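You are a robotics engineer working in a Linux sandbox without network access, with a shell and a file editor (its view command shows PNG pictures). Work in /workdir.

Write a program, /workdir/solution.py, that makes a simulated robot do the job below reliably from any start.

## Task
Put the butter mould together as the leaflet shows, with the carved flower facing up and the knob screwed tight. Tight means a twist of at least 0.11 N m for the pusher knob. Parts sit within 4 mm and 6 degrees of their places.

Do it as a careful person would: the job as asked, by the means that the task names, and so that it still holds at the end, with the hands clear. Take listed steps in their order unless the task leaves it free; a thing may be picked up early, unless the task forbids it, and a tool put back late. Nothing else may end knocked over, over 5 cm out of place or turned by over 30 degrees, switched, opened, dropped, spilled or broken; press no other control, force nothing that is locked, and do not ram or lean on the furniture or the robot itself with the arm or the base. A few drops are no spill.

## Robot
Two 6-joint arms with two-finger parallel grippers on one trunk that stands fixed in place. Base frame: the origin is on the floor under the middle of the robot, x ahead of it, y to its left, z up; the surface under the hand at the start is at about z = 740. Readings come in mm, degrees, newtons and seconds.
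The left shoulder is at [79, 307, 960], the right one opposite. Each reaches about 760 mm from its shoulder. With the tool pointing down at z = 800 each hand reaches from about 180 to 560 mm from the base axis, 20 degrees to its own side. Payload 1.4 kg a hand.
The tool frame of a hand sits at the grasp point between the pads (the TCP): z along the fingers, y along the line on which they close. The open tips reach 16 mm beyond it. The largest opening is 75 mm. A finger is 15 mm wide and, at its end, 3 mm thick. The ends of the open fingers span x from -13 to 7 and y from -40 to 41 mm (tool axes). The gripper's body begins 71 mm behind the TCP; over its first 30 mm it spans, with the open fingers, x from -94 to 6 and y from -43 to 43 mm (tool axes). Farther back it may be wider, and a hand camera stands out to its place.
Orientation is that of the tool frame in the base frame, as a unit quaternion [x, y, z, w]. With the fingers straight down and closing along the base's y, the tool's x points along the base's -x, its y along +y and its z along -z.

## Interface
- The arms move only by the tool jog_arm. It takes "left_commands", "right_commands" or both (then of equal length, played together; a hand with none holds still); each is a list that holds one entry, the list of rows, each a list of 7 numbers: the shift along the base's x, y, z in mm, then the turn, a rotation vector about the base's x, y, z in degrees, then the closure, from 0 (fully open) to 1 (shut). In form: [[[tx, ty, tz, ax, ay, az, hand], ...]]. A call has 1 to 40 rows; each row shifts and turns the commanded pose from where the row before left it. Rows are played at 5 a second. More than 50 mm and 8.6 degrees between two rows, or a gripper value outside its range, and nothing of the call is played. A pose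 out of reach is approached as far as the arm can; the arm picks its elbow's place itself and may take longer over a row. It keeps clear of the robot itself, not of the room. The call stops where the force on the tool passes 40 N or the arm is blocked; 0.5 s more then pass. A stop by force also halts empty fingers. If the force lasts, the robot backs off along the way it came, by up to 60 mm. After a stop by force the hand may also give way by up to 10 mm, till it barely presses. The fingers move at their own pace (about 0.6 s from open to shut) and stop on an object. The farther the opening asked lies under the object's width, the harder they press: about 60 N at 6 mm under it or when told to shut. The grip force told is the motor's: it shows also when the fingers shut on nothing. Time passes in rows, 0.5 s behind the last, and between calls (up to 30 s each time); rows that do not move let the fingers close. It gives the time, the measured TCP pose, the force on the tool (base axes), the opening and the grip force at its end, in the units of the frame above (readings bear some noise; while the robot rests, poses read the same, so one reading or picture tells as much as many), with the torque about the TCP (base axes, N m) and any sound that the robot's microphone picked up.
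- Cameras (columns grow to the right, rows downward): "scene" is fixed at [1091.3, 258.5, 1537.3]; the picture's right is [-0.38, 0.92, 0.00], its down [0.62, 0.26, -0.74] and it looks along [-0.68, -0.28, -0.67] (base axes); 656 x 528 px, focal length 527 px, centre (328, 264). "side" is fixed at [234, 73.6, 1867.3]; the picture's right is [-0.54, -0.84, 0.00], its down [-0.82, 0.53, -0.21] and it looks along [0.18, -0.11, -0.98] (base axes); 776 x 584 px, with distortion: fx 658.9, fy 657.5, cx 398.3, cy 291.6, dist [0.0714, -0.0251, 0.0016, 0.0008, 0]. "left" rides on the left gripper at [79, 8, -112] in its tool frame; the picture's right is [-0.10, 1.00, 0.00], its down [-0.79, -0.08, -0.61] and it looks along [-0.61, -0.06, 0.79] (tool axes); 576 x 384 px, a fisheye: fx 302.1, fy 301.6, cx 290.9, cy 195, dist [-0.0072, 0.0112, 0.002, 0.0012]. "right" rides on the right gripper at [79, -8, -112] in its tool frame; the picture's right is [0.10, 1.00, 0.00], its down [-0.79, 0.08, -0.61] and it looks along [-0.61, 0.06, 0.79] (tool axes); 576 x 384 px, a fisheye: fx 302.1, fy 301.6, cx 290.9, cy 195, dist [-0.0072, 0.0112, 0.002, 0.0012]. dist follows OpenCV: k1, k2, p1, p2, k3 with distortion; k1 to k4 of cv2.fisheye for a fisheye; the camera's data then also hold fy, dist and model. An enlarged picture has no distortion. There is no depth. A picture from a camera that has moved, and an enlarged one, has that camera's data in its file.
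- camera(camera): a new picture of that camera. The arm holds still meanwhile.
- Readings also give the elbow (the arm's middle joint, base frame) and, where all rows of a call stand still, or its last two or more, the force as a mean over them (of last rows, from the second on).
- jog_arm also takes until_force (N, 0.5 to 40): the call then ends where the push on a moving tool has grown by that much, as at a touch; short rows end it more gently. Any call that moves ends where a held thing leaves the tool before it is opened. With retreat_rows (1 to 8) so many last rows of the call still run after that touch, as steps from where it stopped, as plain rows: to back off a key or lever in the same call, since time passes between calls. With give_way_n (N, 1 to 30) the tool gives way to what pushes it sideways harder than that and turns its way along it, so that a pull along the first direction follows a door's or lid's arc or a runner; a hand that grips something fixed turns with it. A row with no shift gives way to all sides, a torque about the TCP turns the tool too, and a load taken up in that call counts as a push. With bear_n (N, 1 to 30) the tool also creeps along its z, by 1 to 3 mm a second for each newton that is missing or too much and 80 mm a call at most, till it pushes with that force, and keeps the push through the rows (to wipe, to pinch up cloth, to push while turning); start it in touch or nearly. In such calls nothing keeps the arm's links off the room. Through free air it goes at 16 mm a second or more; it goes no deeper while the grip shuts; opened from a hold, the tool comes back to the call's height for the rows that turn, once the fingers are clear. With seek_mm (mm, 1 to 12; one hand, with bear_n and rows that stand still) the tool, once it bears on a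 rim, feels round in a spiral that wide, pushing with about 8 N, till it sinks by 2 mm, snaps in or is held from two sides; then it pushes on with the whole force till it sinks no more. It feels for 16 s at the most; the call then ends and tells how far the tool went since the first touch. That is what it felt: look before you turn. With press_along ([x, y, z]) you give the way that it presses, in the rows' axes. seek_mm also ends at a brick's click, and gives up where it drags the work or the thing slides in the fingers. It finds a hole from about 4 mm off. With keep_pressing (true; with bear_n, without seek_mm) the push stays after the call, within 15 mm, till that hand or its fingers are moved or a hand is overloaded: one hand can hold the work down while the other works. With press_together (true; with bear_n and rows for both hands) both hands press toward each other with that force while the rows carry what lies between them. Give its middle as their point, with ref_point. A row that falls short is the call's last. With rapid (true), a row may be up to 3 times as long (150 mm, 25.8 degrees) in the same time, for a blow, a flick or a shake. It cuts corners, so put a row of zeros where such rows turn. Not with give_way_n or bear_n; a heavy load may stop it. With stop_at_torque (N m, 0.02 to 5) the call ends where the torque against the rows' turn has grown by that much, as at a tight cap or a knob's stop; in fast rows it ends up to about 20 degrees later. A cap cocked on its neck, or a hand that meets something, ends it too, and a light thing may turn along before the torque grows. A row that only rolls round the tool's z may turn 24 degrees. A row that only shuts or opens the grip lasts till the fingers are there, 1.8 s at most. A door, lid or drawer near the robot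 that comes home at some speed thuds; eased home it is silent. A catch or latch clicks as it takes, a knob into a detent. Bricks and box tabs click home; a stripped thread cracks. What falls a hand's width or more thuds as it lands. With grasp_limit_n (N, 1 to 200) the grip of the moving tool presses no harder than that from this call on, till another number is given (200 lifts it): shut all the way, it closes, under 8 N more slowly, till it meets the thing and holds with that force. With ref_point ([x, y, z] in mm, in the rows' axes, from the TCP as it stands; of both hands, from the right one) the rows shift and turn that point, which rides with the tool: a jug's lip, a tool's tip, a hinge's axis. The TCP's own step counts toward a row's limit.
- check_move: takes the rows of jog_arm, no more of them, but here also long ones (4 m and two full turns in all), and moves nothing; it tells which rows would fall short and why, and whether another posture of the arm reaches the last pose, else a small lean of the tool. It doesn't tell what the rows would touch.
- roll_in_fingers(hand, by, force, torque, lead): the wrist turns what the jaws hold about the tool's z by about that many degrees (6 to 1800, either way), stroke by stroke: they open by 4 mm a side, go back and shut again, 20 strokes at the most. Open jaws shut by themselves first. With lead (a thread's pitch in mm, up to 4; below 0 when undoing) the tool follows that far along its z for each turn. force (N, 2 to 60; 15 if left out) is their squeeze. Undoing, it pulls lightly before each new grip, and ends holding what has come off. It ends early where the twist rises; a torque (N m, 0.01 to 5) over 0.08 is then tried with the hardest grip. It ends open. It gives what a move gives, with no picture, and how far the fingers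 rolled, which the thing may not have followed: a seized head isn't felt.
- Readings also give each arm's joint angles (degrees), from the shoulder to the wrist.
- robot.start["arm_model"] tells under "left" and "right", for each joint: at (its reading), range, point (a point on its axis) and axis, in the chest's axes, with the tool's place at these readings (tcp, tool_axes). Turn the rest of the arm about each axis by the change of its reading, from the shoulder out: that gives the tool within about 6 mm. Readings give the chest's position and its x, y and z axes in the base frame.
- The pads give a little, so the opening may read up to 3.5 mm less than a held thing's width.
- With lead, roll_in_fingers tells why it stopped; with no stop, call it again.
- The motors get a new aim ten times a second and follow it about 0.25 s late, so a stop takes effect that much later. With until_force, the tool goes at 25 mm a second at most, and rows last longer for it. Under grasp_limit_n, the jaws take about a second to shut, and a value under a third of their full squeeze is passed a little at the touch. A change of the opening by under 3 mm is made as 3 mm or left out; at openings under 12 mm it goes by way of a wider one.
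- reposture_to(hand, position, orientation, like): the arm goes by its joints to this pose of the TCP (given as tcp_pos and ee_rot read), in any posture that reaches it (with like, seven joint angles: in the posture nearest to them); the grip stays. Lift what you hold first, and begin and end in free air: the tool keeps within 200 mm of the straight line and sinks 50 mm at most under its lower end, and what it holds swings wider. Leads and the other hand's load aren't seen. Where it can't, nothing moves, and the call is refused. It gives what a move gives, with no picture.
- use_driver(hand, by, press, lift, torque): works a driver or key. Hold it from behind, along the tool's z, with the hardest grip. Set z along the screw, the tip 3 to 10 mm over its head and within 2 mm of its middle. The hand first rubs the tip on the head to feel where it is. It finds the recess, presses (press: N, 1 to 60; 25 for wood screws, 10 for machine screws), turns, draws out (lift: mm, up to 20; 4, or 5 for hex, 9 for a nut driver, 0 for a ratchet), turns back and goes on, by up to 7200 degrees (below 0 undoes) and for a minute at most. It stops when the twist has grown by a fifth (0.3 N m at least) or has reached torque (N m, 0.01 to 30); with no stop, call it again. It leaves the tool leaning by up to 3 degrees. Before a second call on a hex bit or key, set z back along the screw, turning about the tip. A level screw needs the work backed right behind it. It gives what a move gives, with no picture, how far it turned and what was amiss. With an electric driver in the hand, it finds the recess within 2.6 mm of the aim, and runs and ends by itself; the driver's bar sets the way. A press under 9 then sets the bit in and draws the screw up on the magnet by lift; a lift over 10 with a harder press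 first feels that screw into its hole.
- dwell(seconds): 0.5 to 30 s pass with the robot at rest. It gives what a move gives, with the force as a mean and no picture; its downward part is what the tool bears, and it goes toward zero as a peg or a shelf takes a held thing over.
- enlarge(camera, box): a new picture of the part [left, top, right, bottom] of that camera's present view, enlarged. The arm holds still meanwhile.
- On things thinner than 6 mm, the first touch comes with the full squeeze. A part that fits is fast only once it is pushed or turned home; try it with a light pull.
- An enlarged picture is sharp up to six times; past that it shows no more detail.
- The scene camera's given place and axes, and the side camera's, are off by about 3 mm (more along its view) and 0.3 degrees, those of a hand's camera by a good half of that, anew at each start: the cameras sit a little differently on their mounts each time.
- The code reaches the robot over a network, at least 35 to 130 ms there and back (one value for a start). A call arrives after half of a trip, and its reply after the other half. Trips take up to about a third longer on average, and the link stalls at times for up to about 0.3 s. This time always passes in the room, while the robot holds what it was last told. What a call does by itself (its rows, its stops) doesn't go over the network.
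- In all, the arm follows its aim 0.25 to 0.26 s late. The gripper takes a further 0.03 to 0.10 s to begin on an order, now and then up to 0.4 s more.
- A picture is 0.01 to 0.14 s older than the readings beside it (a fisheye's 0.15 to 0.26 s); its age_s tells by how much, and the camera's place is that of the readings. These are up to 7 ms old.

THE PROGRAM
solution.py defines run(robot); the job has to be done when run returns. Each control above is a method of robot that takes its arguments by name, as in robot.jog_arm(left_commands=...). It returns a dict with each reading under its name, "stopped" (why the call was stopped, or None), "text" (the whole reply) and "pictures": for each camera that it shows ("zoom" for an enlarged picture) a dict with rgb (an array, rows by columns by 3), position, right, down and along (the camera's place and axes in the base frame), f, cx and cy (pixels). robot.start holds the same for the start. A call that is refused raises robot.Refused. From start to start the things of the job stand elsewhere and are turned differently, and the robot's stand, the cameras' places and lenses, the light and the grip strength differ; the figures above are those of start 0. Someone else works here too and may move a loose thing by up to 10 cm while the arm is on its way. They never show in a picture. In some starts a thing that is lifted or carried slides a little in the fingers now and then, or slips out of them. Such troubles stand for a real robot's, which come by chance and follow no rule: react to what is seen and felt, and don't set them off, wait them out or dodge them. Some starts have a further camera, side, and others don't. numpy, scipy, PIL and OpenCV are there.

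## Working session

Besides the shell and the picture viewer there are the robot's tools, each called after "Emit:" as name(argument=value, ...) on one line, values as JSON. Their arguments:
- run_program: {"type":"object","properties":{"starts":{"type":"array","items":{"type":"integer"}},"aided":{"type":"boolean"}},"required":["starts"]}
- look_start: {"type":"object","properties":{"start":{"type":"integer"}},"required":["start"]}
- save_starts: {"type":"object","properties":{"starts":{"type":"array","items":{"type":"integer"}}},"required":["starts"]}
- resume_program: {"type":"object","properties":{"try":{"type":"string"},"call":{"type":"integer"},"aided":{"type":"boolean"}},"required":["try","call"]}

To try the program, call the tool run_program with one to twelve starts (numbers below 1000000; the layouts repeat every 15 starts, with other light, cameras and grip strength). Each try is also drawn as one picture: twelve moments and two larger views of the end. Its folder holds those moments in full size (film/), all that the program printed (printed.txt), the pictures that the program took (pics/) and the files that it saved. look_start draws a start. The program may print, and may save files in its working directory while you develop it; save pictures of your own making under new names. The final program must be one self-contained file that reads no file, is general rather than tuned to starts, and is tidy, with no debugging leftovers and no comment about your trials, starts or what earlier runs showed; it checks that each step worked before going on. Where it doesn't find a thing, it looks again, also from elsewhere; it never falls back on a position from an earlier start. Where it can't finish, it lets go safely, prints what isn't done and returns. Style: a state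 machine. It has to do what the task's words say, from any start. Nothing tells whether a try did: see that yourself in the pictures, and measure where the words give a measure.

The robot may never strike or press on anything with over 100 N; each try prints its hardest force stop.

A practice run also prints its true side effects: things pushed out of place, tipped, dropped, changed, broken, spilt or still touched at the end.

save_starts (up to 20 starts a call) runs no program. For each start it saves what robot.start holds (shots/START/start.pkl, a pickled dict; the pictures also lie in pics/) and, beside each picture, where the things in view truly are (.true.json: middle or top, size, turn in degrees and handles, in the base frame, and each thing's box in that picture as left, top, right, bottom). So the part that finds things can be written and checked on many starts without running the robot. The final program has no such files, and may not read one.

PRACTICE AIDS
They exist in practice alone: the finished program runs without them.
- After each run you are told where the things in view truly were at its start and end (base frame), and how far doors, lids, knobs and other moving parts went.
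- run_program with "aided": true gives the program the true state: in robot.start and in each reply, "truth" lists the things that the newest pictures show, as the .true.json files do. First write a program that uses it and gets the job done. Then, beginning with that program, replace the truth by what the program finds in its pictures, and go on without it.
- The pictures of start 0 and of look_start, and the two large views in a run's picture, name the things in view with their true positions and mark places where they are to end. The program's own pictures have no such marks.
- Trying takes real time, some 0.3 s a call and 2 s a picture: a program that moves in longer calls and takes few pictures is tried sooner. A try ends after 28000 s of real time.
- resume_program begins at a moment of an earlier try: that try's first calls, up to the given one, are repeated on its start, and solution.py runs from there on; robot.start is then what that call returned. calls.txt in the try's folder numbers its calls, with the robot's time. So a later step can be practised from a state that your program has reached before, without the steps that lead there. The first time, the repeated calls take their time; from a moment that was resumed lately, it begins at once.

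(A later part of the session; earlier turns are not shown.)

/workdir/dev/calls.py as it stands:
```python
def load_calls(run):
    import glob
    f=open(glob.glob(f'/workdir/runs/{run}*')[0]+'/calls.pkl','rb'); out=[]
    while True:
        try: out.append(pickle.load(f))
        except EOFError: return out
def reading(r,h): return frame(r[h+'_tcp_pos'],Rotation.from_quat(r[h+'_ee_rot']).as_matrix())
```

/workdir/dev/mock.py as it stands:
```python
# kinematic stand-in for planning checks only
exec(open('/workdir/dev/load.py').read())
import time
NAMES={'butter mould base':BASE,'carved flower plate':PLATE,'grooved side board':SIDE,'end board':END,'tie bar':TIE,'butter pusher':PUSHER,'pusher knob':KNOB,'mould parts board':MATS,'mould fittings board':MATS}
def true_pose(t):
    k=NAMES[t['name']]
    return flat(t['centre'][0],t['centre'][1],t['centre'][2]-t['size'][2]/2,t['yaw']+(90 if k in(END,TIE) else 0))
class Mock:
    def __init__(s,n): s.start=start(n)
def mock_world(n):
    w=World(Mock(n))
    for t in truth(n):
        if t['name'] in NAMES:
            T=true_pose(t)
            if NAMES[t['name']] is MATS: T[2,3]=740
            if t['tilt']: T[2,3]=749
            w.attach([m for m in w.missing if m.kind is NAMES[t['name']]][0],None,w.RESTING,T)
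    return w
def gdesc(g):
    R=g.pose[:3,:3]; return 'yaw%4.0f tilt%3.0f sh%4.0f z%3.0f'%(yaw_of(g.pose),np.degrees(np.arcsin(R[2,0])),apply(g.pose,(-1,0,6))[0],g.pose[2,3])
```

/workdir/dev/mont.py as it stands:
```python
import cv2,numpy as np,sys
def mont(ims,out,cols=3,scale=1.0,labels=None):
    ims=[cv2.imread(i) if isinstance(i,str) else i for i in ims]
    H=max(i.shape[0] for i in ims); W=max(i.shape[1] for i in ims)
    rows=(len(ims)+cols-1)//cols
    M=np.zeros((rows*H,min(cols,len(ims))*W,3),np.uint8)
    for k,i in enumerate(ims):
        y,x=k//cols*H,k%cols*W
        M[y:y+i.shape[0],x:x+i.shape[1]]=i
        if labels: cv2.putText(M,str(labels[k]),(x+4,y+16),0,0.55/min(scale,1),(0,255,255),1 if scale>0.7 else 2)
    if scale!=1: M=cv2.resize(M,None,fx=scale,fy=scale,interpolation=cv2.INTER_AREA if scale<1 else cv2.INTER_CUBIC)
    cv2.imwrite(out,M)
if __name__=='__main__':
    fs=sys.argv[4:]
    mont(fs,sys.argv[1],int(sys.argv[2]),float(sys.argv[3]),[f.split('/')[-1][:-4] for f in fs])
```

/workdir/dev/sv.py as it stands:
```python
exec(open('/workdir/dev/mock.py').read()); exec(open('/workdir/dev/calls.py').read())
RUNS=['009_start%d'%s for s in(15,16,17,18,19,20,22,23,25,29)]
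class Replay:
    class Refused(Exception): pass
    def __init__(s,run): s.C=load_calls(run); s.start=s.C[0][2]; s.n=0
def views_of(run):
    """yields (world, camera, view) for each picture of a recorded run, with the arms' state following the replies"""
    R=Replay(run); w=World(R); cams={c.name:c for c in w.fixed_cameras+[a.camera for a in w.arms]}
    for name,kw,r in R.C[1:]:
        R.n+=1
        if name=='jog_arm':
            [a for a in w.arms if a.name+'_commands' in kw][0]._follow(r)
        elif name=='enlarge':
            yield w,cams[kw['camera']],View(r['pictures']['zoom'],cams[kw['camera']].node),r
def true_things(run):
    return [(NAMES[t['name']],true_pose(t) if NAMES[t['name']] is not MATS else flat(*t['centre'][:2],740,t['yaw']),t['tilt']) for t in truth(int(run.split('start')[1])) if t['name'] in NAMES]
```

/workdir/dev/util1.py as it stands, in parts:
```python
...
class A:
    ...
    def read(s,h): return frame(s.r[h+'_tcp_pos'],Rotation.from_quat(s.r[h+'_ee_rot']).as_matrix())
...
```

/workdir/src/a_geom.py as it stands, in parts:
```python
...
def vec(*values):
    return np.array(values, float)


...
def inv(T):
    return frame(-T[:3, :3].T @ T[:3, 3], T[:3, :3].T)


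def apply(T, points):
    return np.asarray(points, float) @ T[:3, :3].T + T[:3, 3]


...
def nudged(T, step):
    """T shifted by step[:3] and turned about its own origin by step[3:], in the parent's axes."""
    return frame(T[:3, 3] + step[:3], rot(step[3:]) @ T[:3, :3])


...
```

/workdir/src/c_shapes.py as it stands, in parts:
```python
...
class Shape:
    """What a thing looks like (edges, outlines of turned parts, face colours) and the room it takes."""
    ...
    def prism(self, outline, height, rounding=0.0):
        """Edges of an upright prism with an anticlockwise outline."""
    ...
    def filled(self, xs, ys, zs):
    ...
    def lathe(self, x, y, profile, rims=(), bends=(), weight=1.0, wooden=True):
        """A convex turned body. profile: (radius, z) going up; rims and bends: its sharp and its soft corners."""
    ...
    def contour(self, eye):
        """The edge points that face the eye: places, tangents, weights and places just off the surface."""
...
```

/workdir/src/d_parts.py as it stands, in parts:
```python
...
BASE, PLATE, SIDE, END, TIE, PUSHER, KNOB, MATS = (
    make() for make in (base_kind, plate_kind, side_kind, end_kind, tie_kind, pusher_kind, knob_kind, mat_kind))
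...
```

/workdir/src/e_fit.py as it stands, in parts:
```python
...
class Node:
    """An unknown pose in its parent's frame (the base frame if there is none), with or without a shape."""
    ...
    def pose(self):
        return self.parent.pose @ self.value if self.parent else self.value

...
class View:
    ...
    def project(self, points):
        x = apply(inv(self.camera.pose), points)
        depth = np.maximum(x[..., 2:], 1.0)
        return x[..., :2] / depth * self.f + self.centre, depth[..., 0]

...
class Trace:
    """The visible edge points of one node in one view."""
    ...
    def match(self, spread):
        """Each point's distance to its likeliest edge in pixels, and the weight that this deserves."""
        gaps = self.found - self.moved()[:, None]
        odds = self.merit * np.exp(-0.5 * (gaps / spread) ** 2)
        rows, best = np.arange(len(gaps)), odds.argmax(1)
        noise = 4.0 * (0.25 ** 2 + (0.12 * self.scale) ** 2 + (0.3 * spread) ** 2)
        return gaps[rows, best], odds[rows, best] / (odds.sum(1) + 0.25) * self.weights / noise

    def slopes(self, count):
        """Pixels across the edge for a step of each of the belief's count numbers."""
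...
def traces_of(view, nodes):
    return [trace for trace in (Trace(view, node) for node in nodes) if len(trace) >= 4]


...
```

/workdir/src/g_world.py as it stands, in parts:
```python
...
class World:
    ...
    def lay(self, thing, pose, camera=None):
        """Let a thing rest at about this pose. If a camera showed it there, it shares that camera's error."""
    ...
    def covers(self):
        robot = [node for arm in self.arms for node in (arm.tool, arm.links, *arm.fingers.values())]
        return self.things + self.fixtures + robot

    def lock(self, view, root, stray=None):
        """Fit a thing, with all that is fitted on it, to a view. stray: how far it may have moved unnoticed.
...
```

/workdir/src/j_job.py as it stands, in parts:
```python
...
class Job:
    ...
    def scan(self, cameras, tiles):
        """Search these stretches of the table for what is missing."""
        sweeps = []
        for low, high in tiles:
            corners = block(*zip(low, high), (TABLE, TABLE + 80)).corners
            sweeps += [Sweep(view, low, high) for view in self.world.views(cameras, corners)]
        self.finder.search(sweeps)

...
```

Emit:
run_program(starts=[5,9,3], aided=true)

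```text
start 5: the program ran to its end; ended at 136 s after 92 calls; force stops 0; side effects: none; picture: runs/011_start5/film.png
truly, at the start (base frame, mm): butter mould base middle [393.0, -108.0, 790.0], turned -154.0 degrees; carved flower plate middle [409.0, 89.0, 758.0], turned 89.0 degrees; grooved side board middle [567.0, 268.0, 779.0], turned -2.0 degrees; end board middle [432.0, -281.0, 779.0], turned -89.0 degrees; tie bar middle [612.0, -259.0, 756.0], turned 32.0 degrees; grooved side board middle [478.0, 206.0, 779.0], turned -8.0 degrees; end board middle [434.0, -351.0, 779.0], turned -89.0 degrees; tie bar middle [585.0, -518.0, 756.0], turned -173.0 degrees; butter pusher middle [424.0, -419.0, 785.0], turned 1.0 degrees; pusher knob middle [526.0, -488.0, 767.0], turned -137.0 degrees; mould fittings board middle [524.0, -379.0, 750.0], turned -89.0 degrees; yellow t-shirt middle [571.0, 518.0, 772.0], its own corners (two of the hem, then the upper outer ends) [[575.0, 439.0, 741.0], [567.0, 511.0, 741.0], [669.0, 567.0, 741.0], [494.0, 463.0, 741.0]], the middle of its top edge [593.0, 602.0, 745.0], 21% lying open; mould parts board middle [512.0, 193.0, 744.0], turned -96.0 degrees
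truly, at the end (base frame, mm): butter mould base middle [393.0, -108.0, 790.0], turned -154.0 degrees; carved flower plate middle [409.0, 89.0, 758.0], turned 89.0 degrees; grooved side board middle [567.0, 268.0, 779.0], turned -2.0 degrees; end board middle [432.0, -281.0, 779.0], turned -89.0 degrees; tie bar middle [612.0, -259.0, 756.0], turned 32.0 degrees; grooved side board middle [478.0, 206.0, 779.0], turned -8.0 degrees; end board middle [434.0, -351.0, 779.0], turned -89.0 degrees; tie bar middle [585.0, -518.0, 756.0], turned -173.0 degrees; butter pusher middle [424.0, -419.0, 785.0], turned 1.0 degrees; pusher knob middle [526.0, -488.0, 767.0], turned -137.0 degrees; mould parts board middle [512.0, 193.0, 744.0], turned -96.0 degrees; yellow t-shirt middle [571.0, 518.0, 772.0], its own corners (two of the hem, then the upper outer ends) [[575.0, 439.0, 741.0], [567.0, 511.0, 741.0], [669.0, 567.0, 741.0], [494.0, 463.0, 741.0]], the middle of its top edge [593.0, 602.0, 745.0], 21% lying open; mould fittings board middle [524.0, -379.0, 750.0], turned -89.0 degrees; butter mould leaflet middle [797.0, -55.0, 873.0], turned -90.0 degrees
c1 [1.16, 0.83, 1.08, 0.18, 0.28, 0.23]
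c.5 [0.45, 0.44, 1.1, 0.13, 0.17, 0.13]
c0 [0.71, 0.8, 1.53, 0.27, 0.33, 0.18]
hop [0.53, 0.66, 0.92, 0.25, 0.17, 0.18]
slow.5 [0.64, 0.48, 1.14, 0.15, 0.14, 0.12]

start 9: the program ran to its end; ended at 134 s after 92 calls; force stops 0; side effects: none; picture: runs/011_start9/film.png
truly, at the start (base frame, mm): butter mould base middle [366.0, -194.0, 790.0], turned 144.0 degrees; carved flower plate middle [442.0, -10.0, 758.0], turned 142.0 degrees; grooved side board middle [480.0, 198.0, 779.0], turned 175.0 degrees; end board middle [429.0, -382.0, 779.0], turned -90.0 degrees; tie bar middle [613.0, -169.0, 747.0], turned 47.0 degrees; grooved side board middle [563.0, 46.0, 779.0], turned -91.0 degrees; end board middle [429.0, -452.0, 779.0], turned -90.0 degrees; tie bar middle [511.0, -411.0, 756.0], turned 24.0 degrees; butter pusher middle [340.0, -546.0, 781.0], turned 55.0 degrees; pusher knob middle [530.0, -598.0, 767.0], turned -123.0 degrees; yellow t-shirt middle [571.0, 418.0, 772.0], its own corners (two of the hem, then the upper outer ends) [[575.0, 339.0, 741.0], [567.0, 411.0, 741.0], [669.0, 467.0, 741.0], [494.0, 363.0, 741.0]], the middle of its top edge [593.0, 502.0, 745.0], 21% lying open; mould fittings board middle [519.0, -481.0, 750.0], turned -90.0 degrees; mould parts board middle [512.0, 112.0, 744.0], turned -92.0 degrees
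truly, at the end (base frame, mm): butter mould base middle [366.0, -194.0, 790.0], turned 144.0 degrees; carved flower plate middle [442.0, -10.0, 758.0], turned 142.0 degrees; grooved side board middle [480.0, 198.0, 779.0], turned 175.0 degrees; end board middle [429.0, -382.0, 779.0], turned -90.0 degrees; tie bar middle [613.0, -169.0, 747.0], turned 47.0 degrees; grooved side board middle [563.0, 46.0, 779.0], turned -91.0 degrees; end board middle [429.0, -452.0, 779.0], turned -90.0 degrees; tie bar middle [511.0, -411.0, 756.0], turned 24.0 degrees; butter pusher middle [340.0, -546.0, 781.0], turned 55.0 degrees; pusher knob middle [530.0, -598.0, 767.0], turned -123.0 degrees; mould parts board middle [512.0, 112.0, 744.0], turned -92.0 degrees; yellow t-shirt middle [571.0, 418.0, 772.0], its own corners (two of the hem, then the upper outer ends) [[575.0, 339.0, 741.0], [567.0, 411.0, 741.0], [669.0, 467.0, 741.0], [494.0, 363.0, 741.0]], the middle of its top edge [593.0, 502.0, 745.0], 21% lying open; butter mould leaflet middle [794.0, -237.0, 873.0], turned -89.0 degrees; mould fittings board middle [519.0, -481.0, 750.0], turned -90.0 degrees
c1 [0.52, 0.84, 0.8, 0.18, 0.19, 0.22]
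c.5 [0.56, 0.56, 0.77, 0.2, 0.17, 0.15]
c0 [0.91, 0.48, 0.9, 0.28, 0.25, 0.16]
hop [0.85, 0.68, 1.75, 0.26, 0.32, 0.17]
slow.5 [0.6, 0.4, 0.78, 0.18, 0.14, 0.14]

start 3: the program ran to its end; ended at 135 s after 92 calls; force stops 0; side effects: none; picture: runs/011_start3/film.png
truly, at the start (base frame, mm): butter mould base middle [401.0, -139.0, 790.0], turned -152.0 degrees; carved flower plate middle [472.0, 56.0, 758.0], turned -165.0 degrees; grooved side board middle [554.0, 236.0, 779.0], turned -57.0 degrees; end board middle [468.0, -346.0, 779.0], turned -91.0 degrees; tie bar middle [668.0, -101.0, 747.0], turned 34.0 degrees; grooved side board middle [618.0, 125.0, 779.0], turned 168.0 degrees; end board middle [466.0, -416.0, 779.0], turned -91.0 degrees; tie bar middle [594.0, -437.0, 756.0], turned 90.0 degrees; butter pusher middle [440.0, -504.0, 785.0], turned -158.0 degrees; pusher knob middle [623.0, -521.0, 767.0], turned -24.0 degrees; yellow t-shirt middle [621.0, 468.0, 772.0], its own corners (two of the hem, then the upper outer ends) [[625.0, 389.0, 741.0], [617.0, 461.0, 741.0], [719.0, 517.0, 741.0], [544.0, 413.0, 741.0]], the middle of its top edge [643.0, 552.0, 745.0], 21% lying open; mould parts board middle [549.0, 152.0, 744.0], turned -99.0 degrees; mould fittings board middle [556.0, -448.0, 750.0], turned -91.0 degrees
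truly, at the end (base frame, mm): butter mould base middle [401.0, -139.0, 790.0], turned -152.0 degrees; carved flower plate middle [472.0, 56.0, 758.0], turned -165.0 degrees; grooved side board middle [554.0, 236.0, 779.0], turned -57.0 degrees; end board middle [468.0, -346.0, 779.0], turned -91.0 degrees; tie bar middle [668.0, -101.0, 747.0], turned 34.0 degrees; grooved side board middle [618.0, 125.0, 779.0], turned 168.0 degrees; end board middle [466.0, -416.0, 779.0], turned -91.0 degrees; tie bar middle [594.0, -437.0, 756.0], turned 90.0 degrees; butter pusher middle [440.0, -504.0, 785.0], turned -158.0 degrees; pusher knob middle [623.0, -521.0, 767.0], turned -24.0 degrees; mould parts board middle [549.0, 152.0, 744.0], turned -99.0 degrees; yellow t-shirt middle [621.0, 468.0, 772.0], its own corners (two of the hem, then the upper outer ends) [[625.0, 389.0, 741.0], [617.0, 461.0, 741.0], [719.0, 517.0, 741.0], [544.0, 413.0, 741.0]], the middle of its top edge [643.0, 552.0, 745.0], 21% lying open; butter mould leaflet middle [835.0, -130.0, 873.0], turned -90.0 degrees; mould fittings board middle [556.0, -448.0, 750.0], turned -91.0 degrees
c1 [0.6, 0.55, 1.19, 0.24, 0.23, 0.23]
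c.5 [0.53, 0.56, 1.01, 0.16, 0.23, 0.21]
c0 [0.54, 0.65, 1.07, 0.2, 0.33, 0.16]
hop [0.45, 0.59, 1.14, 0.21, 0.28, 0.16]
slow.5 [0.56, 0.71, 1.3, 0.18, 0.2, 0.19]
```

```bash
cd /workdir && cat > dev/basefit.py <<'E'
exec(open('/workdir/dev/sv.py').read())
from scipy.spatial import cKDTree
def make(p):
    s=Shape(); s.prism([(-p['x'],-p['y']),(p['x'],-p['y']),(p['x'],p['y']),(-p['x'],p['y'])],18-p['bot'],p['r']); s.edges[:,2]+=p['bot']
    s.filled((-p['x'],p['x']),(-p['y'],p['y']),(p['bot'],18))
    for x in (-1,1):
        s.lathe(35*x,0,[(4.1,18),(4.1,p['peg']-2.6),(2.5,p['peg'])],rims=(0,2))
        for y in(-1,1): s.lathe(p['px']*x,p['py']*y,[(4,18),(4,p['top']-2.5),(2.6,p['top'])],rims=(0,2))
    return s
p=dict(x=99.65,y=59.65,bot=0,r=0.3,peg=26.1,top=100.8,px=80,py=36)
items=[]
for run,last in(('010_start5',125),('010_start9',100)):
    T=[t for k,t,_ in true_things(run) if k is BASE][0]
    for w,c,v,r in views_of(run):
        if w.robot.n>last: break
        if not w.base.found: w.lay(w.base,T)
        ts=traces_of(v,[w.base]); v.covers=w.covers()
        if not ts or ts[0].share<0.3 or np.median(ts[0].scale)<1.4: continue
        s=w.lock(v,w.base,vec(10,10,1,1,1,3))
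        if s and s>0.62:
            cam=Node(v.camera.pose); n=Node(w.base.pose,shape=BASE.shape); v.camera=cam; v.covers=[]; items.append((v,n,c.name))
print(len(items))
names=list(p)
for sel in('hand','fixed'):
  its=[i for i in items if (i[2] in('left','right'))==(sel=='hand')]
  for reach in (1.5,1.0,0.7,0.5,0.4,0.4):
    sh=make(p); alts=[make({**p,k:p[k]+0.02}) for k in names]; H=np.eye(len(names))/4; g=np.zeros(len(names)); back=[]
    H[-2,-2]+=1e3; H[-1,-1]+=1e3
    for v,n,_ in its:
        n.shape=sh; n.slot=slice(0,6); v.camera.slot=slice(6,12); t=Trace(v,n); spread=max(0.9,reach*np.median(t.scale)); t.scan(2.5*spread,1.0)
        gaps,wt=t.match(spread); Jp=t.slopes(12)[:,:6]; eye=apply(inv(n.pose),v.camera.pose[:3,3]); Js=[]
        for a in alts:
            pl=a.contour(eye)[0]; d,i=cKDTree(pl).query(t.places)
            Js.append(np.where(d<0.1,((v.project(apply(n.pose,pl[i]))[0]-t.uv)*t.normals).sum(1)/0.02,0))
        Js=np.array(Js).T; A=np.linalg.inv(Jp.T@(Jp*wt[:,None])+np.eye(6)/25); B=Jp.T@(Js*wt[:,None]); b=Jp.T@(gaps*wt)
        H+=Js.T@(Js*wt[:,None])-B.T@A@B; g+=Js.T@(gaps*wt)-B.T@A@b; back.append((n,A,B,b))
    d=np.linalg.solve(H,g)
    for k,x in zip(names,d): p[k]+=x
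    for n,A,B,b in back: n.value=nudged(n.value,A@(b-B@d))
  print(sel,len(its),' '.join(f'{k}={p[k]:.2f}({s:.2f})' for k,s in zip(names,np.sqrt(np.diag(np.linalg.inv(H))))))
E
python3 dev/basefit.py; ls runs/010_start9/ov | head -40 | tr '\n' ' '
```

```text
41
hand 7 x=100.02(0.07) y=60.14(0.11) bot=0.00(2.00) r=4.18(0.80) peg=22.21(0.44) top=97.94(0.45) px=79.98(0.03) py=36.19(0.02)
fixed 34 x=99.95(0.04) y=60.06(0.03) bot=1.66(0.08) r=0.39(0.11) peg=21.65(0.10) top=101.39(0.08) px=80.09(0.03) py=36.11(0.02)
010_right.jpg 012_right.jpg 014_right.jpg 016_right.jpg 018_right.jpg 021_right.jpg 022_scene.jpg 023_side.jpg 025_right.jpg 026_scene.jpg 027_side.jpg 029_right.jpg 030_scene.jpg 031_side.jpg 033_right.jpg 034_scene.jpg 035_side.jpg 037_right.jpg 038_scene.jpg 039_side.jpg 041_right.jpg 042_scene.jpg 043_side.jpg 046_right.jpg 047_scene.jpg 048_side.jpg 051_left.jpg 053_left.jpg 055_left.jpg 058_left.jpg 059_scene.jpg 060_side.jpg 062_left.jpg 063_scene.jpg 064_side.jpg 066_left.jpg 067_scene.jpg 068_side.jpg 070_left.jpg 071_scene.jpg 
```

```bash
cd /workdir && python3 dev/mont.py /tmp/m.png 3 1.0 runs/010_start9/pics/022_zoom.png runs/010_start9/ov/022_scene.jpg runs/010_start9/ov/021_right.jpg runs/010_start9/pics/433_zoom.png runs/010_start9/ov/433_scene.jpg runs/010_start9/ov/432_right.jpg
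```

```text
[ WARN:0@0.010] global loadsave.cpp:275 findDecoder imread_('runs/010_start9/pics/022_zoom.png'): can't open/read file: check file path/integrity
Traceback (most recent call last):
  File "/workdir/dev/mont.py", line 15, in <module>
    mont(fs,sys.argv[1],int(sys.argv[2]),float(sys.argv[3]),[f.split('/')[-1][:-4] for f in fs])
    ~~~~^^^^^^^^^^^^^^^^^^^^^^^^^^^^^^^^^^^^^^^^^^^^^^^^^^^^^^^^^^^^^^^^^^^^^^^^^^^^^^^^^^^^^^^^
  File "/workdir/dev/mont.py", line 4, in mont
    H=max(i.shape[0] for i in ims); W=max(i.shape[1] for i in ims)
  File "/workdir/dev/mont.py", line 4, in <genexpr>
    H=max(i.shape[0] for i in ims); W=max(i.shape[1] for i in ims)
          ^^^^^^^
AttributeError: 'NoneType' object has no attribute 'shape'
```

View /tmp/m.png

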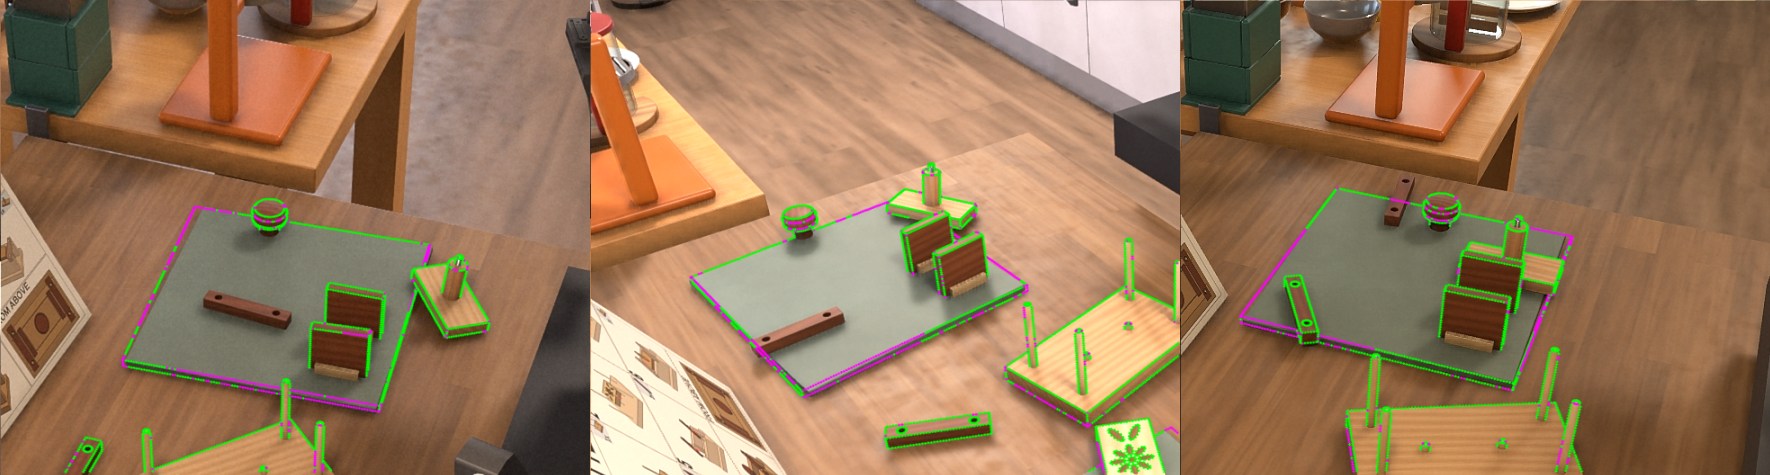

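```bash
cd /workdir && cat > dev/show.py <<'E'
# python3 dev/show.py run cols scale n1 n2 o3 ...   (oN: overlay)
import sys,glob,pickle,cv2,numpy as np
exec(open('/workdir/dev/mont.py').read().split("if __name__")[0])
run=glob.glob(f'/workdir/runs/{sys.argv[1]}')[0]; want={int(a) for a in sys.argv[4:] if a[0]!='o'}; raw={}
if want:
    f=open(run+'/calls.pkl','rb')
    for n in range(max(want)+1):
        c=pickle.load(f)
        if n in want: raw[n]=np.ascontiguousarray(list(c[2]['pictures'].values())[0]['rgb'][...,2::-1])
mont([cv2.imread(glob.glob(run+'/ov/%03d_*'%int(a[1:]))[0]) if a[0]=='o' else raw[int(a)] for a in sys.argv[4:]],'/tmp/m.png',int(sys.argv[2]),float(sys.argv[3]),sys.argv[4:])
E
python3 dev/show.py 010_start9 3 1 22 o22 o21 433 o433 o432
```

```text
(no output)
```

View /tmp/m.png

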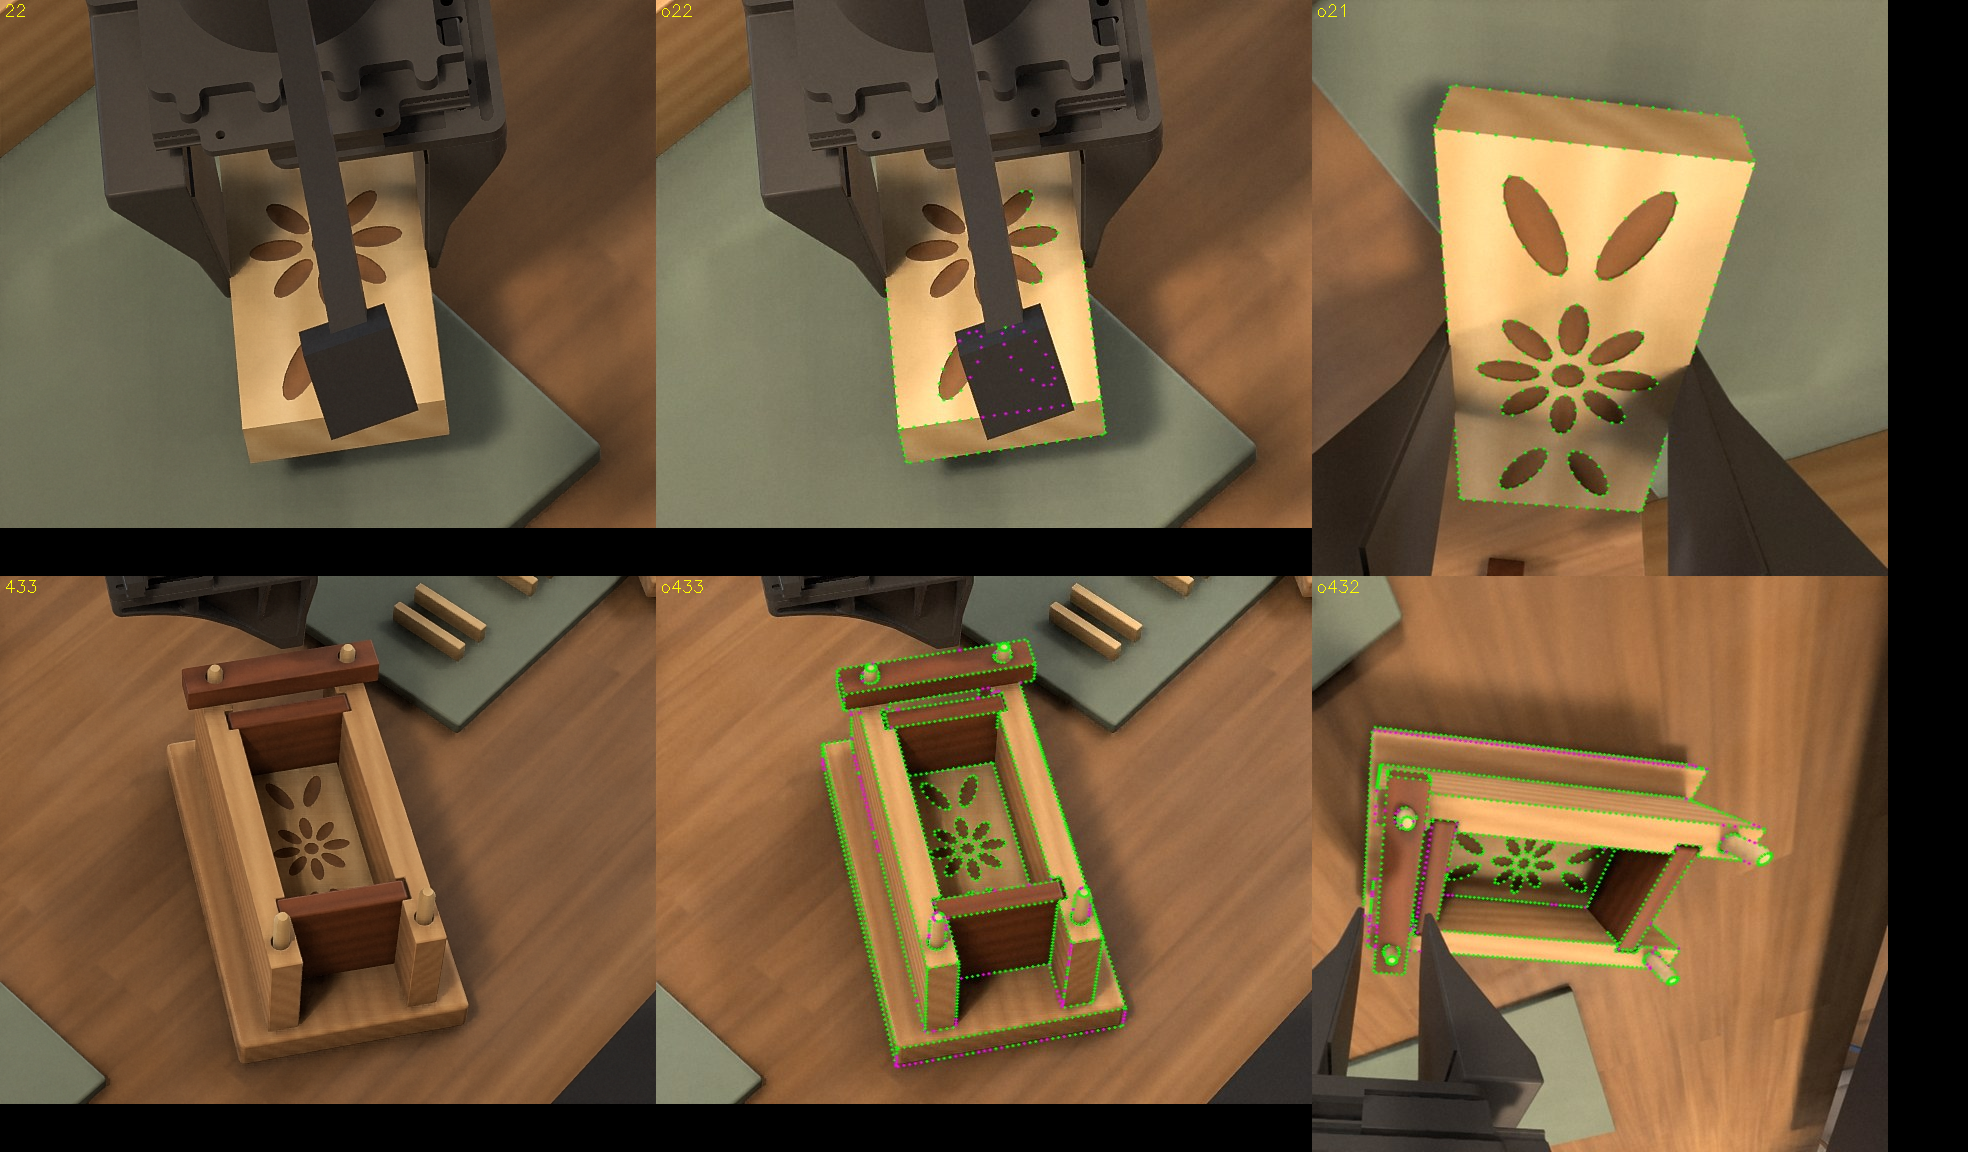

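```bash
cd /workdir && wc -l src/*.py dev/*.py && ls && ls -t tries 2>/dev/null | head
```

```text
    82 src/a_geom.py
    58 src/b_kin.py
   168 src/c_shapes.py
   157 src/d_parts.py
   319 src/e_fit.py
    93 src/e_search.py
   179 src/f_robot.py
   181 src/g_world.py
   106 src/h_find.py
   239 src/i_plan.py
   313 src/j_job.py
    40 dev/basefit.py
     6 dev/build.py
     7 dev/calls.py
    93 dev/debug.py
    78 dev/exp1.py
    26 dev/exp2.py
    14 dev/exp3.py
    21 dev/exp4.py
    18 dev/findcheck.py
    20 dev/findview.py
    18 dev/hyst.py
    19 dev/layouts.py
    11 dev/load.py
    20 dev/mock.py
    15 dev/mont.py
    24 dev/parfit.py
    15 dev/plancheck.py
    64 dev/shapes0.py
    10 dev/show.py
    16 dev/sv.py
    30 dev/util0.py
    40 dev/util1.py
  2500 total
dev
pics
runs
shots
solution.py
src
start0
tmp
```

```bash
cd /workdir && cat src/a_geom.py src/b_kin.py src/c_shapes.py
```

```text
from collections import Counter
from functools import cached_property
from itertools import islice

import cv2
import numpy as np
from scipy.optimize import linprog
from scipy.spatial import ConvexHull
from scipy.spatial.transform import Rotation


# ---------------------------------------------------------------- rigid motions (mm, degrees)

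def vec(*values):
    return np.array(values, float)


def unit(v):
    return v / np.maximum(np.linalg.norm(v, axis=-1, keepdims=True), 1e-12)


def rot(degrees):
    """Rotation matrix of a rotation vector."""
    return cv2.Rodrigues(np.radians(np.asarray(degrees, float)))[0]


def turn_of(R):
    """Rotation vector of a rotation matrix."""
    return np.degrees(Rotation.from_matrix(R).as_rotvec())


def frame(p=(0, 0, 0), R=None):
    T = np.eye(4)
    T[:3, 3] = p
    if R is not None:
        T[:3, :3] = R
    return T


def flat(x, y, z, yaw=0.0):
    return frame((x, y, z), rot((0, 0, yaw)))


def spin(rx, ry, rz):
    return frame(R=rot((rx, ry, rz)))


def inv(T):
    return frame(-T[:3, :3].T @ T[:3, 3], T[:3, :3].T)


def apply(T, points):
    return np.asarray(points, float) @ T[:3, :3].T + T[:3, 3]


def raised(T, dz):
    return frame((0, 0, dz)) @ T


def nudged(T, step):
    """T shifted by step[:3] and turned about its own origin by step[3:], in the parent's axes."""
    return frame(T[:3, 3] + step[:3], rot(step[3:]) @ T[:3, :3])


def offset(A, B):
    """The step that nudges B into A."""
    return np.r_[A[:3, 3] - B[:3, 3], turn_of(A[:3, :3] @ B[:3, :3].T)]


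def yaw_of(T):
    return np.degrees(np.arctan2(T[1, 0], T[0, 0]))


def tilt_of(T):
    return np.degrees(np.arccos(np.clip(T[2, 2], -1, 1)))


def wrap(angle, period=360.0):
    return (angle + period / 2) % period - period / 2


DOWN = spin(0, 180, 0)


# ---------------------------------------------------------------- arm kinematics

class Linkage:
    """Closed-form kinematics of one arm: a swivel, three pitch joints, a yaw and a roll."""

    def __init__(self, model, chest):
        keep = [0, 1, 3, 4, 5, 6]
        self.at = np.array(model['at'], float)[keep]
        self.range = np.array(model['range'], float)[keep]
        self.points = apply(chest, np.array(model['point'], float)[keep])
        self.axes = unit(np.array(model['axis'], float)[keep] @ chest[:3, :3].T)
        u, _, vt = np.linalg.svd(np.array(model['tool_axes'], float).T)
        self.tool = chest @ frame(model['tcp'], u @ vt)
        P, A = self.points, self.axes
        t = np.linalg.lstsq(np.c_[A[4], -A[5]], P[5] - P[4], rcond=None)[0]
        wrist = P[4] + t[0] * A[4]
        outward = np.cross(A[1], (0, 0, 1))
        self.foot = np.r_[P[0, :2], P[1, 2]]
        self.stub = (P[1] - P[0]) @ outward
        links = [P[2] - P[1], P[3] - P[2], wrist - P[3]]
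        self.lengths = [np.linalg.norm(v) for v in links]
        self.bend = np.degrees(np.arctan2(links[1] @ outward, links[1][2])) - self.at[1] - self.at[2]
        self.wrist = apply(inv(self.tool), wrist)
        self.sense = np.sign(A[0, 2])

    def forward(self, q):
        """Tool pose, and each joint's point and axis, at these joint angles."""
        T = np.eye(4)
        points, axes = [], []
        for p, a, change in zip(self.points, self.axes, q - self.at):
            points.append(apply(T, p))
            axes.append(T[:3, :3] @ a)
            R = rot(a * change)
            T = T @ frame(p - R @ p, R)
        return T @ self.tool, np.array(points), np.array(axes)

    def inverse(self, T):
        """Joint angles for a tool pose, and the degrees left to the nearest limit (below 0: unreachable)."""
        w = apply(T, self.wrist) - self.foot
        swivel = np.arctan2(w[1], w[0])
        outward, across = vec(np.cos(swivel), np.sin(swivel), 0), vec(-np.sin(swivel), np.cos(swivel), 0)
        z = T[:3, 2]
        pitch = np.arctan2(z @ outward, z[2]) % (2 * np.pi)
        yaw = np.arccos(np.clip(self.sense * z @ across, -1, 1))
        back = unit(np.cross(across, z))
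        roll = np.arctan2(-(T[:3, 1] @ back), T[:3, 0] @ back)
        a, b, c = self.lengths
        r, h = w @ outward - self.stub - c * np.sin(pitch), w[2] - c * np.cos(pitch)
        span = np.hypot(r, h)
        elbow = np.arccos(np.clip((span ** 2 - a * a - b * b) / (2 * a * b), -1, 1))
        shoulder = np.arctan2(r, h) - np.arctan2(b * np.sin(elbow), a + b * np.cos(elbow))
        q = np.degrees([self.sense * swivel, shoulder, elbow, pitch - shoulder - elbow, yaw, self.sense * roll])
        q[2] -= self.bend
        q[3] += self.bend
        room = min((q - self.range[:, 0]).min(), (self.range[:, 1] - q).min(), 0.5 * (a + b - span))
        return q, room


# ---------------------------------------------------------------- shapes

UP = vec(0, 0, 1)


class Solid:
    """A convex body."""

    def __init__(self, corners):
        self.corners = np.asarray(corners, float)
        planes = ConvexHull(self.corners).equations
        self.planes = planes[np.unique(planes.round(3), axis=0, return_index=True)[1]]
        self.middle = (self.corners.min(0) + self.corners.max(0)) / 2
        self.radius = np.linalg.norm(self.corners - self.middle, axis=1).max()

    def blocks(self, eye, points):
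        """Which of the points this body hides from the eye."""
        rays = points - eye
        share = np.clip(rays @ (self.middle - eye) / (rays * rays).sum(1), 0, 1)
        near = np.flatnonzero(np.linalg.norm(eye + rays * share[:, None] - self.middle, axis=1) < self.radius)
        hidden = np.zeros(len(points), bool)
        if len(near):
            start = self.planes[:, :3] @ eye + self.planes[:, 3]
            rate = rays[near] @ self.planes[:, :3].T
            t = -start / np.where(np.abs(rate) < 1e-9, 1e-9, rate)
            enter = np.where(rate < 0, t, 0).max(1)
            leave = np.where(rate < 0, 1, t).min(1)
            hidden[near] = np.maximum(enter, 0) < np.minimum(leave, 1)
        return hidden

    def distance(self, points):
        """A lower bound of each point's distance, below 0 inside."""
        return (points @ self.planes[:, :3].T + self.planes[:, 3]).max(1)


class Rod:
    """A row of balls along a line: a rough stand-in for an arm's link."""

    def __init__(self, a, b, girth):
        length = np.linalg.norm(b - a)
        self.centres, self.girth = np.linspace(a, b, 2 + int(length / girth)), girth
        self.middle, self.radius = (a + b) / 2, length / 2 + girth

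    def blocks(self, eye, points):
        rays = points - eye
        share = np.clip(rays @ (self.centres - eye).T / (rays * rays).sum(1)[:, None], 0, 1)
        gaps = eye + rays[:, None] * share[..., None] - self.centres
        return (np.linalg.norm(gaps, axis=2) < self.girth).any(1)

    def distance(self, points):
        return np.linalg.norm(points[:, None] - self.centres, axis=2).min(1) - self.girth


def block(xs, ys, zs):
    return Solid([(x, y, z) for x in xs for y in ys for z in zs])


def compass(count):
    angles = np.arange(count) * 2 * np.pi / count
    return np.c_[np.cos(angles), np.sin(angles), np.zeros(count)]


class Shape:
    """What a thing looks like (edges, outlines of turned parts, face colours) and the room it takes."""

    PITCH = 3.0

    def __init__(self):
        self.edges = np.zeros((0, 14))      # point, tangent, the two faces' normals, rounding, weight
        self.turned = np.zeros((0, 7))      # axis x, axis y, radius, z, outward and upward normal, weight
        self.skin = np.zeros((0, 6))        # point, normal
        self.solids = []

    def _edge(self, points, tangents, first, second, rounding, weight):
        columns = [np.broadcast_to(c, (len(points), 3)) for c in (points, tangents, first, second)]
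        self.edges = np.vstack([self.edges, np.c_[tuple(columns + [np.tile((rounding, weight), (len(points), 1))])]])

    def line(self, a, b, first, second, rounding=0.0, weight=1.0):
        length = np.linalg.norm(b - a)
        margin = min(1.0 + rounding, length / 2) / length
        shares = np.linspace(margin, 1 - margin, max(2, round(length / self.PITCH)))
        self._edge(a + shares[:, None] * (b - a), unit(b - a), first, second, rounding, weight)

    def ring(self, centre, radii, normal=UP, yaw=0.0, count=16, weight=1.0):
        """An ellipse on a level face: a hole's mouth or a carving."""
        c, R = compass(count), rot((0, 0, yaw))
        tangents = unit(np.c_[-c[:, 1] * radii[0], c[:, 0] * radii[1], c[:, 2]]) @ R.T
        self._edge(centre + (c * (*radii, 0)) @ R.T, tangents, normal, normal, 0.0, weight)

    def prism(self, outline, height, rounding=0.0):
        """Edges of an upright prism with an anticlockwise outline."""
        corners = np.c_[np.array(outline, float), np.zeros(len(outline))]
        normals = np.cross(unit(np.roll(corners, -1, 0) - corners), UP)
        for k, (a, n) in enumerate(zip(corners, normals)):
            b, before = corners[(k + 1) % len(corners)], normals[k - 1]
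            self.line(a + height * UP, b + height * UP, UP, n, rounding)
            self.line(a, b, -UP, n, rounding, 0.5)
            if np.cross(before, n)[2] > 0:
                self.line(a, a + height * UP, before, n, rounding)

    def slab(self, length, width, height, rounding=0.0):
        x, y = length / 2, width / 2
        self.prism([(-x, -y), (x, -y), (x, y), (-x, y)], height, rounding)
        self.filled((-x, x), (-y, y), (0, height))

    def filled(self, xs, ys, zs):
        self.solids.append(block(xs, ys, zs))
        spans = np.array([xs, ys, zs], float)
        ticks = [np.linspace(lo + 2, hi - 2, max(2, round((hi - lo) / 9))) for lo, hi in spans]
        for axis in range(3):
            for end in (0, 1):
                grid = [spans[axis, end:end + 1] if k == axis else ticks[k] for k in range(3)]
                points = np.stack(np.meshgrid(*grid), -1).reshape(-1, 3)
                normals = np.tile(np.eye(3)[axis] * (2 * end - 1), (len(points), 1))
                self.skin = np.vstack([self.skin, np.c_[points, normals]])

    def lathe(self, x, y, profile, rims=(), bends=(), weight=1.0, wooden=True):
        """A convex turned body. profile: (radius, z) going up; rims and bends: its sharp and its soft corners."""
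        profile = np.array(profile, float)
        steps = np.diff(profile, axis=0)
        normals = unit(np.c_[steps[:, 1], -steps[:, 0]])
        for start, step, normal in zip(profile, steps, normals):
            count = max(1, round(np.linalg.norm(step) / self.PITCH))
            for share in (np.arange(count) + 0.5) / count:
                self.turned = np.vstack([self.turned, (x, y, *(start + share * step), *normal, weight)])
        normals = np.vstack([(0, -1), normals, (0, 1)])
        for k in (*rims, *bends):
            radius, z = profile[k]
            c = compass(max(14, round(2.5 * radius)))
            faces = [c * normals[j, 0] + UP * normals[j, 1] for j in (k, k + 1)]
            self._edge((x, y, z) + radius * c, np.cross(UP, c), *faces, 0.01 * (k in bends), weight * (1.0 if k else 0.5))
        c = compass(12)
        self.solids.append(Solid(np.vstack([(x, y, z) + radius * c for radius, z in profile])))
        if wooden:
            for (radius, z), (out, up) in zip((profile[1:] + profile[:-1]) / 2, normals[1:-1]):
                self.skin = np.vstack([self.skin, np.c_[(x, y, z) + radius * c, c * out + UP * up]])
            self.skin = np.vstack([self.skin, np.c_[(x, y, profile[-1, 1]) + 0.7 * profile[-1, 0] * c, 0 * c + UP]])

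    def contour(self, eye):
        """The edge points that face the eye: places, tangents, weights and places just off the surface."""
        e = self.edges
        place, tangent, first, second = e[:, 0:3], e[:, 3:6], e[:, 6:9], e[:, 9:12]
        sight = unit(eye - place)
        a, b = (first * sight).sum(1), (second * sight).sum(1)
        between = unit(first + second)
        grazing = unit(np.cross(tangent, sight))
        grazing *= np.sign((grazing * between).sum(1))[:, None]
        crease = np.minimum(a, b) > 0
        facing = np.where(crease[:, None], between, grazing)
        place = place + e[:, 12:13] * (facing - first - second)
        weight = e[:, 13] * np.where(crease & (e[:, 12] > 0), 0.3, 1.0)
        weight = weight * (np.linalg.norm(np.cross(tangent, sight), axis=1) > 0.15)
        seen = (np.maximum(a, b) > 0.02) & (weight > 0)
        found = [(place[seen], tangent[seen], weight[seen], (e[:, 0:3] + 0.3 * between)[seen])]
        t = self.turned
        if len(t):
            away = eye[:2] - t[:, :2]
            cosine = (t[:, 4] * t[:, 2] - t[:, 5] * (eye[2] - t[:, 3])) / (t[:, 4] * np.hypot(*away.T) + 1e-9)
            ok = np.abs(cosine) < 0.97
            t, bearing, swing = t[ok], np.arctan2(away[ok, 1], away[ok, 0]), np.arccos(cosine[ok])
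            for angle in (bearing - swing, bearing + swing):
                out = np.c_[np.cos(angle), np.sin(angle), 0 * angle]
                place = t[:, [0, 1, 3]] + t[:, 2:3] * out
                normal = out * t[:, 4:5] + UP * t[:, 5:6]
                found.append((place, unit(np.cross(normal, eye - place)), t[:, 6], place + 0.3 * normal))
        return [np.concatenate(column) for column in zip(*found)]
```

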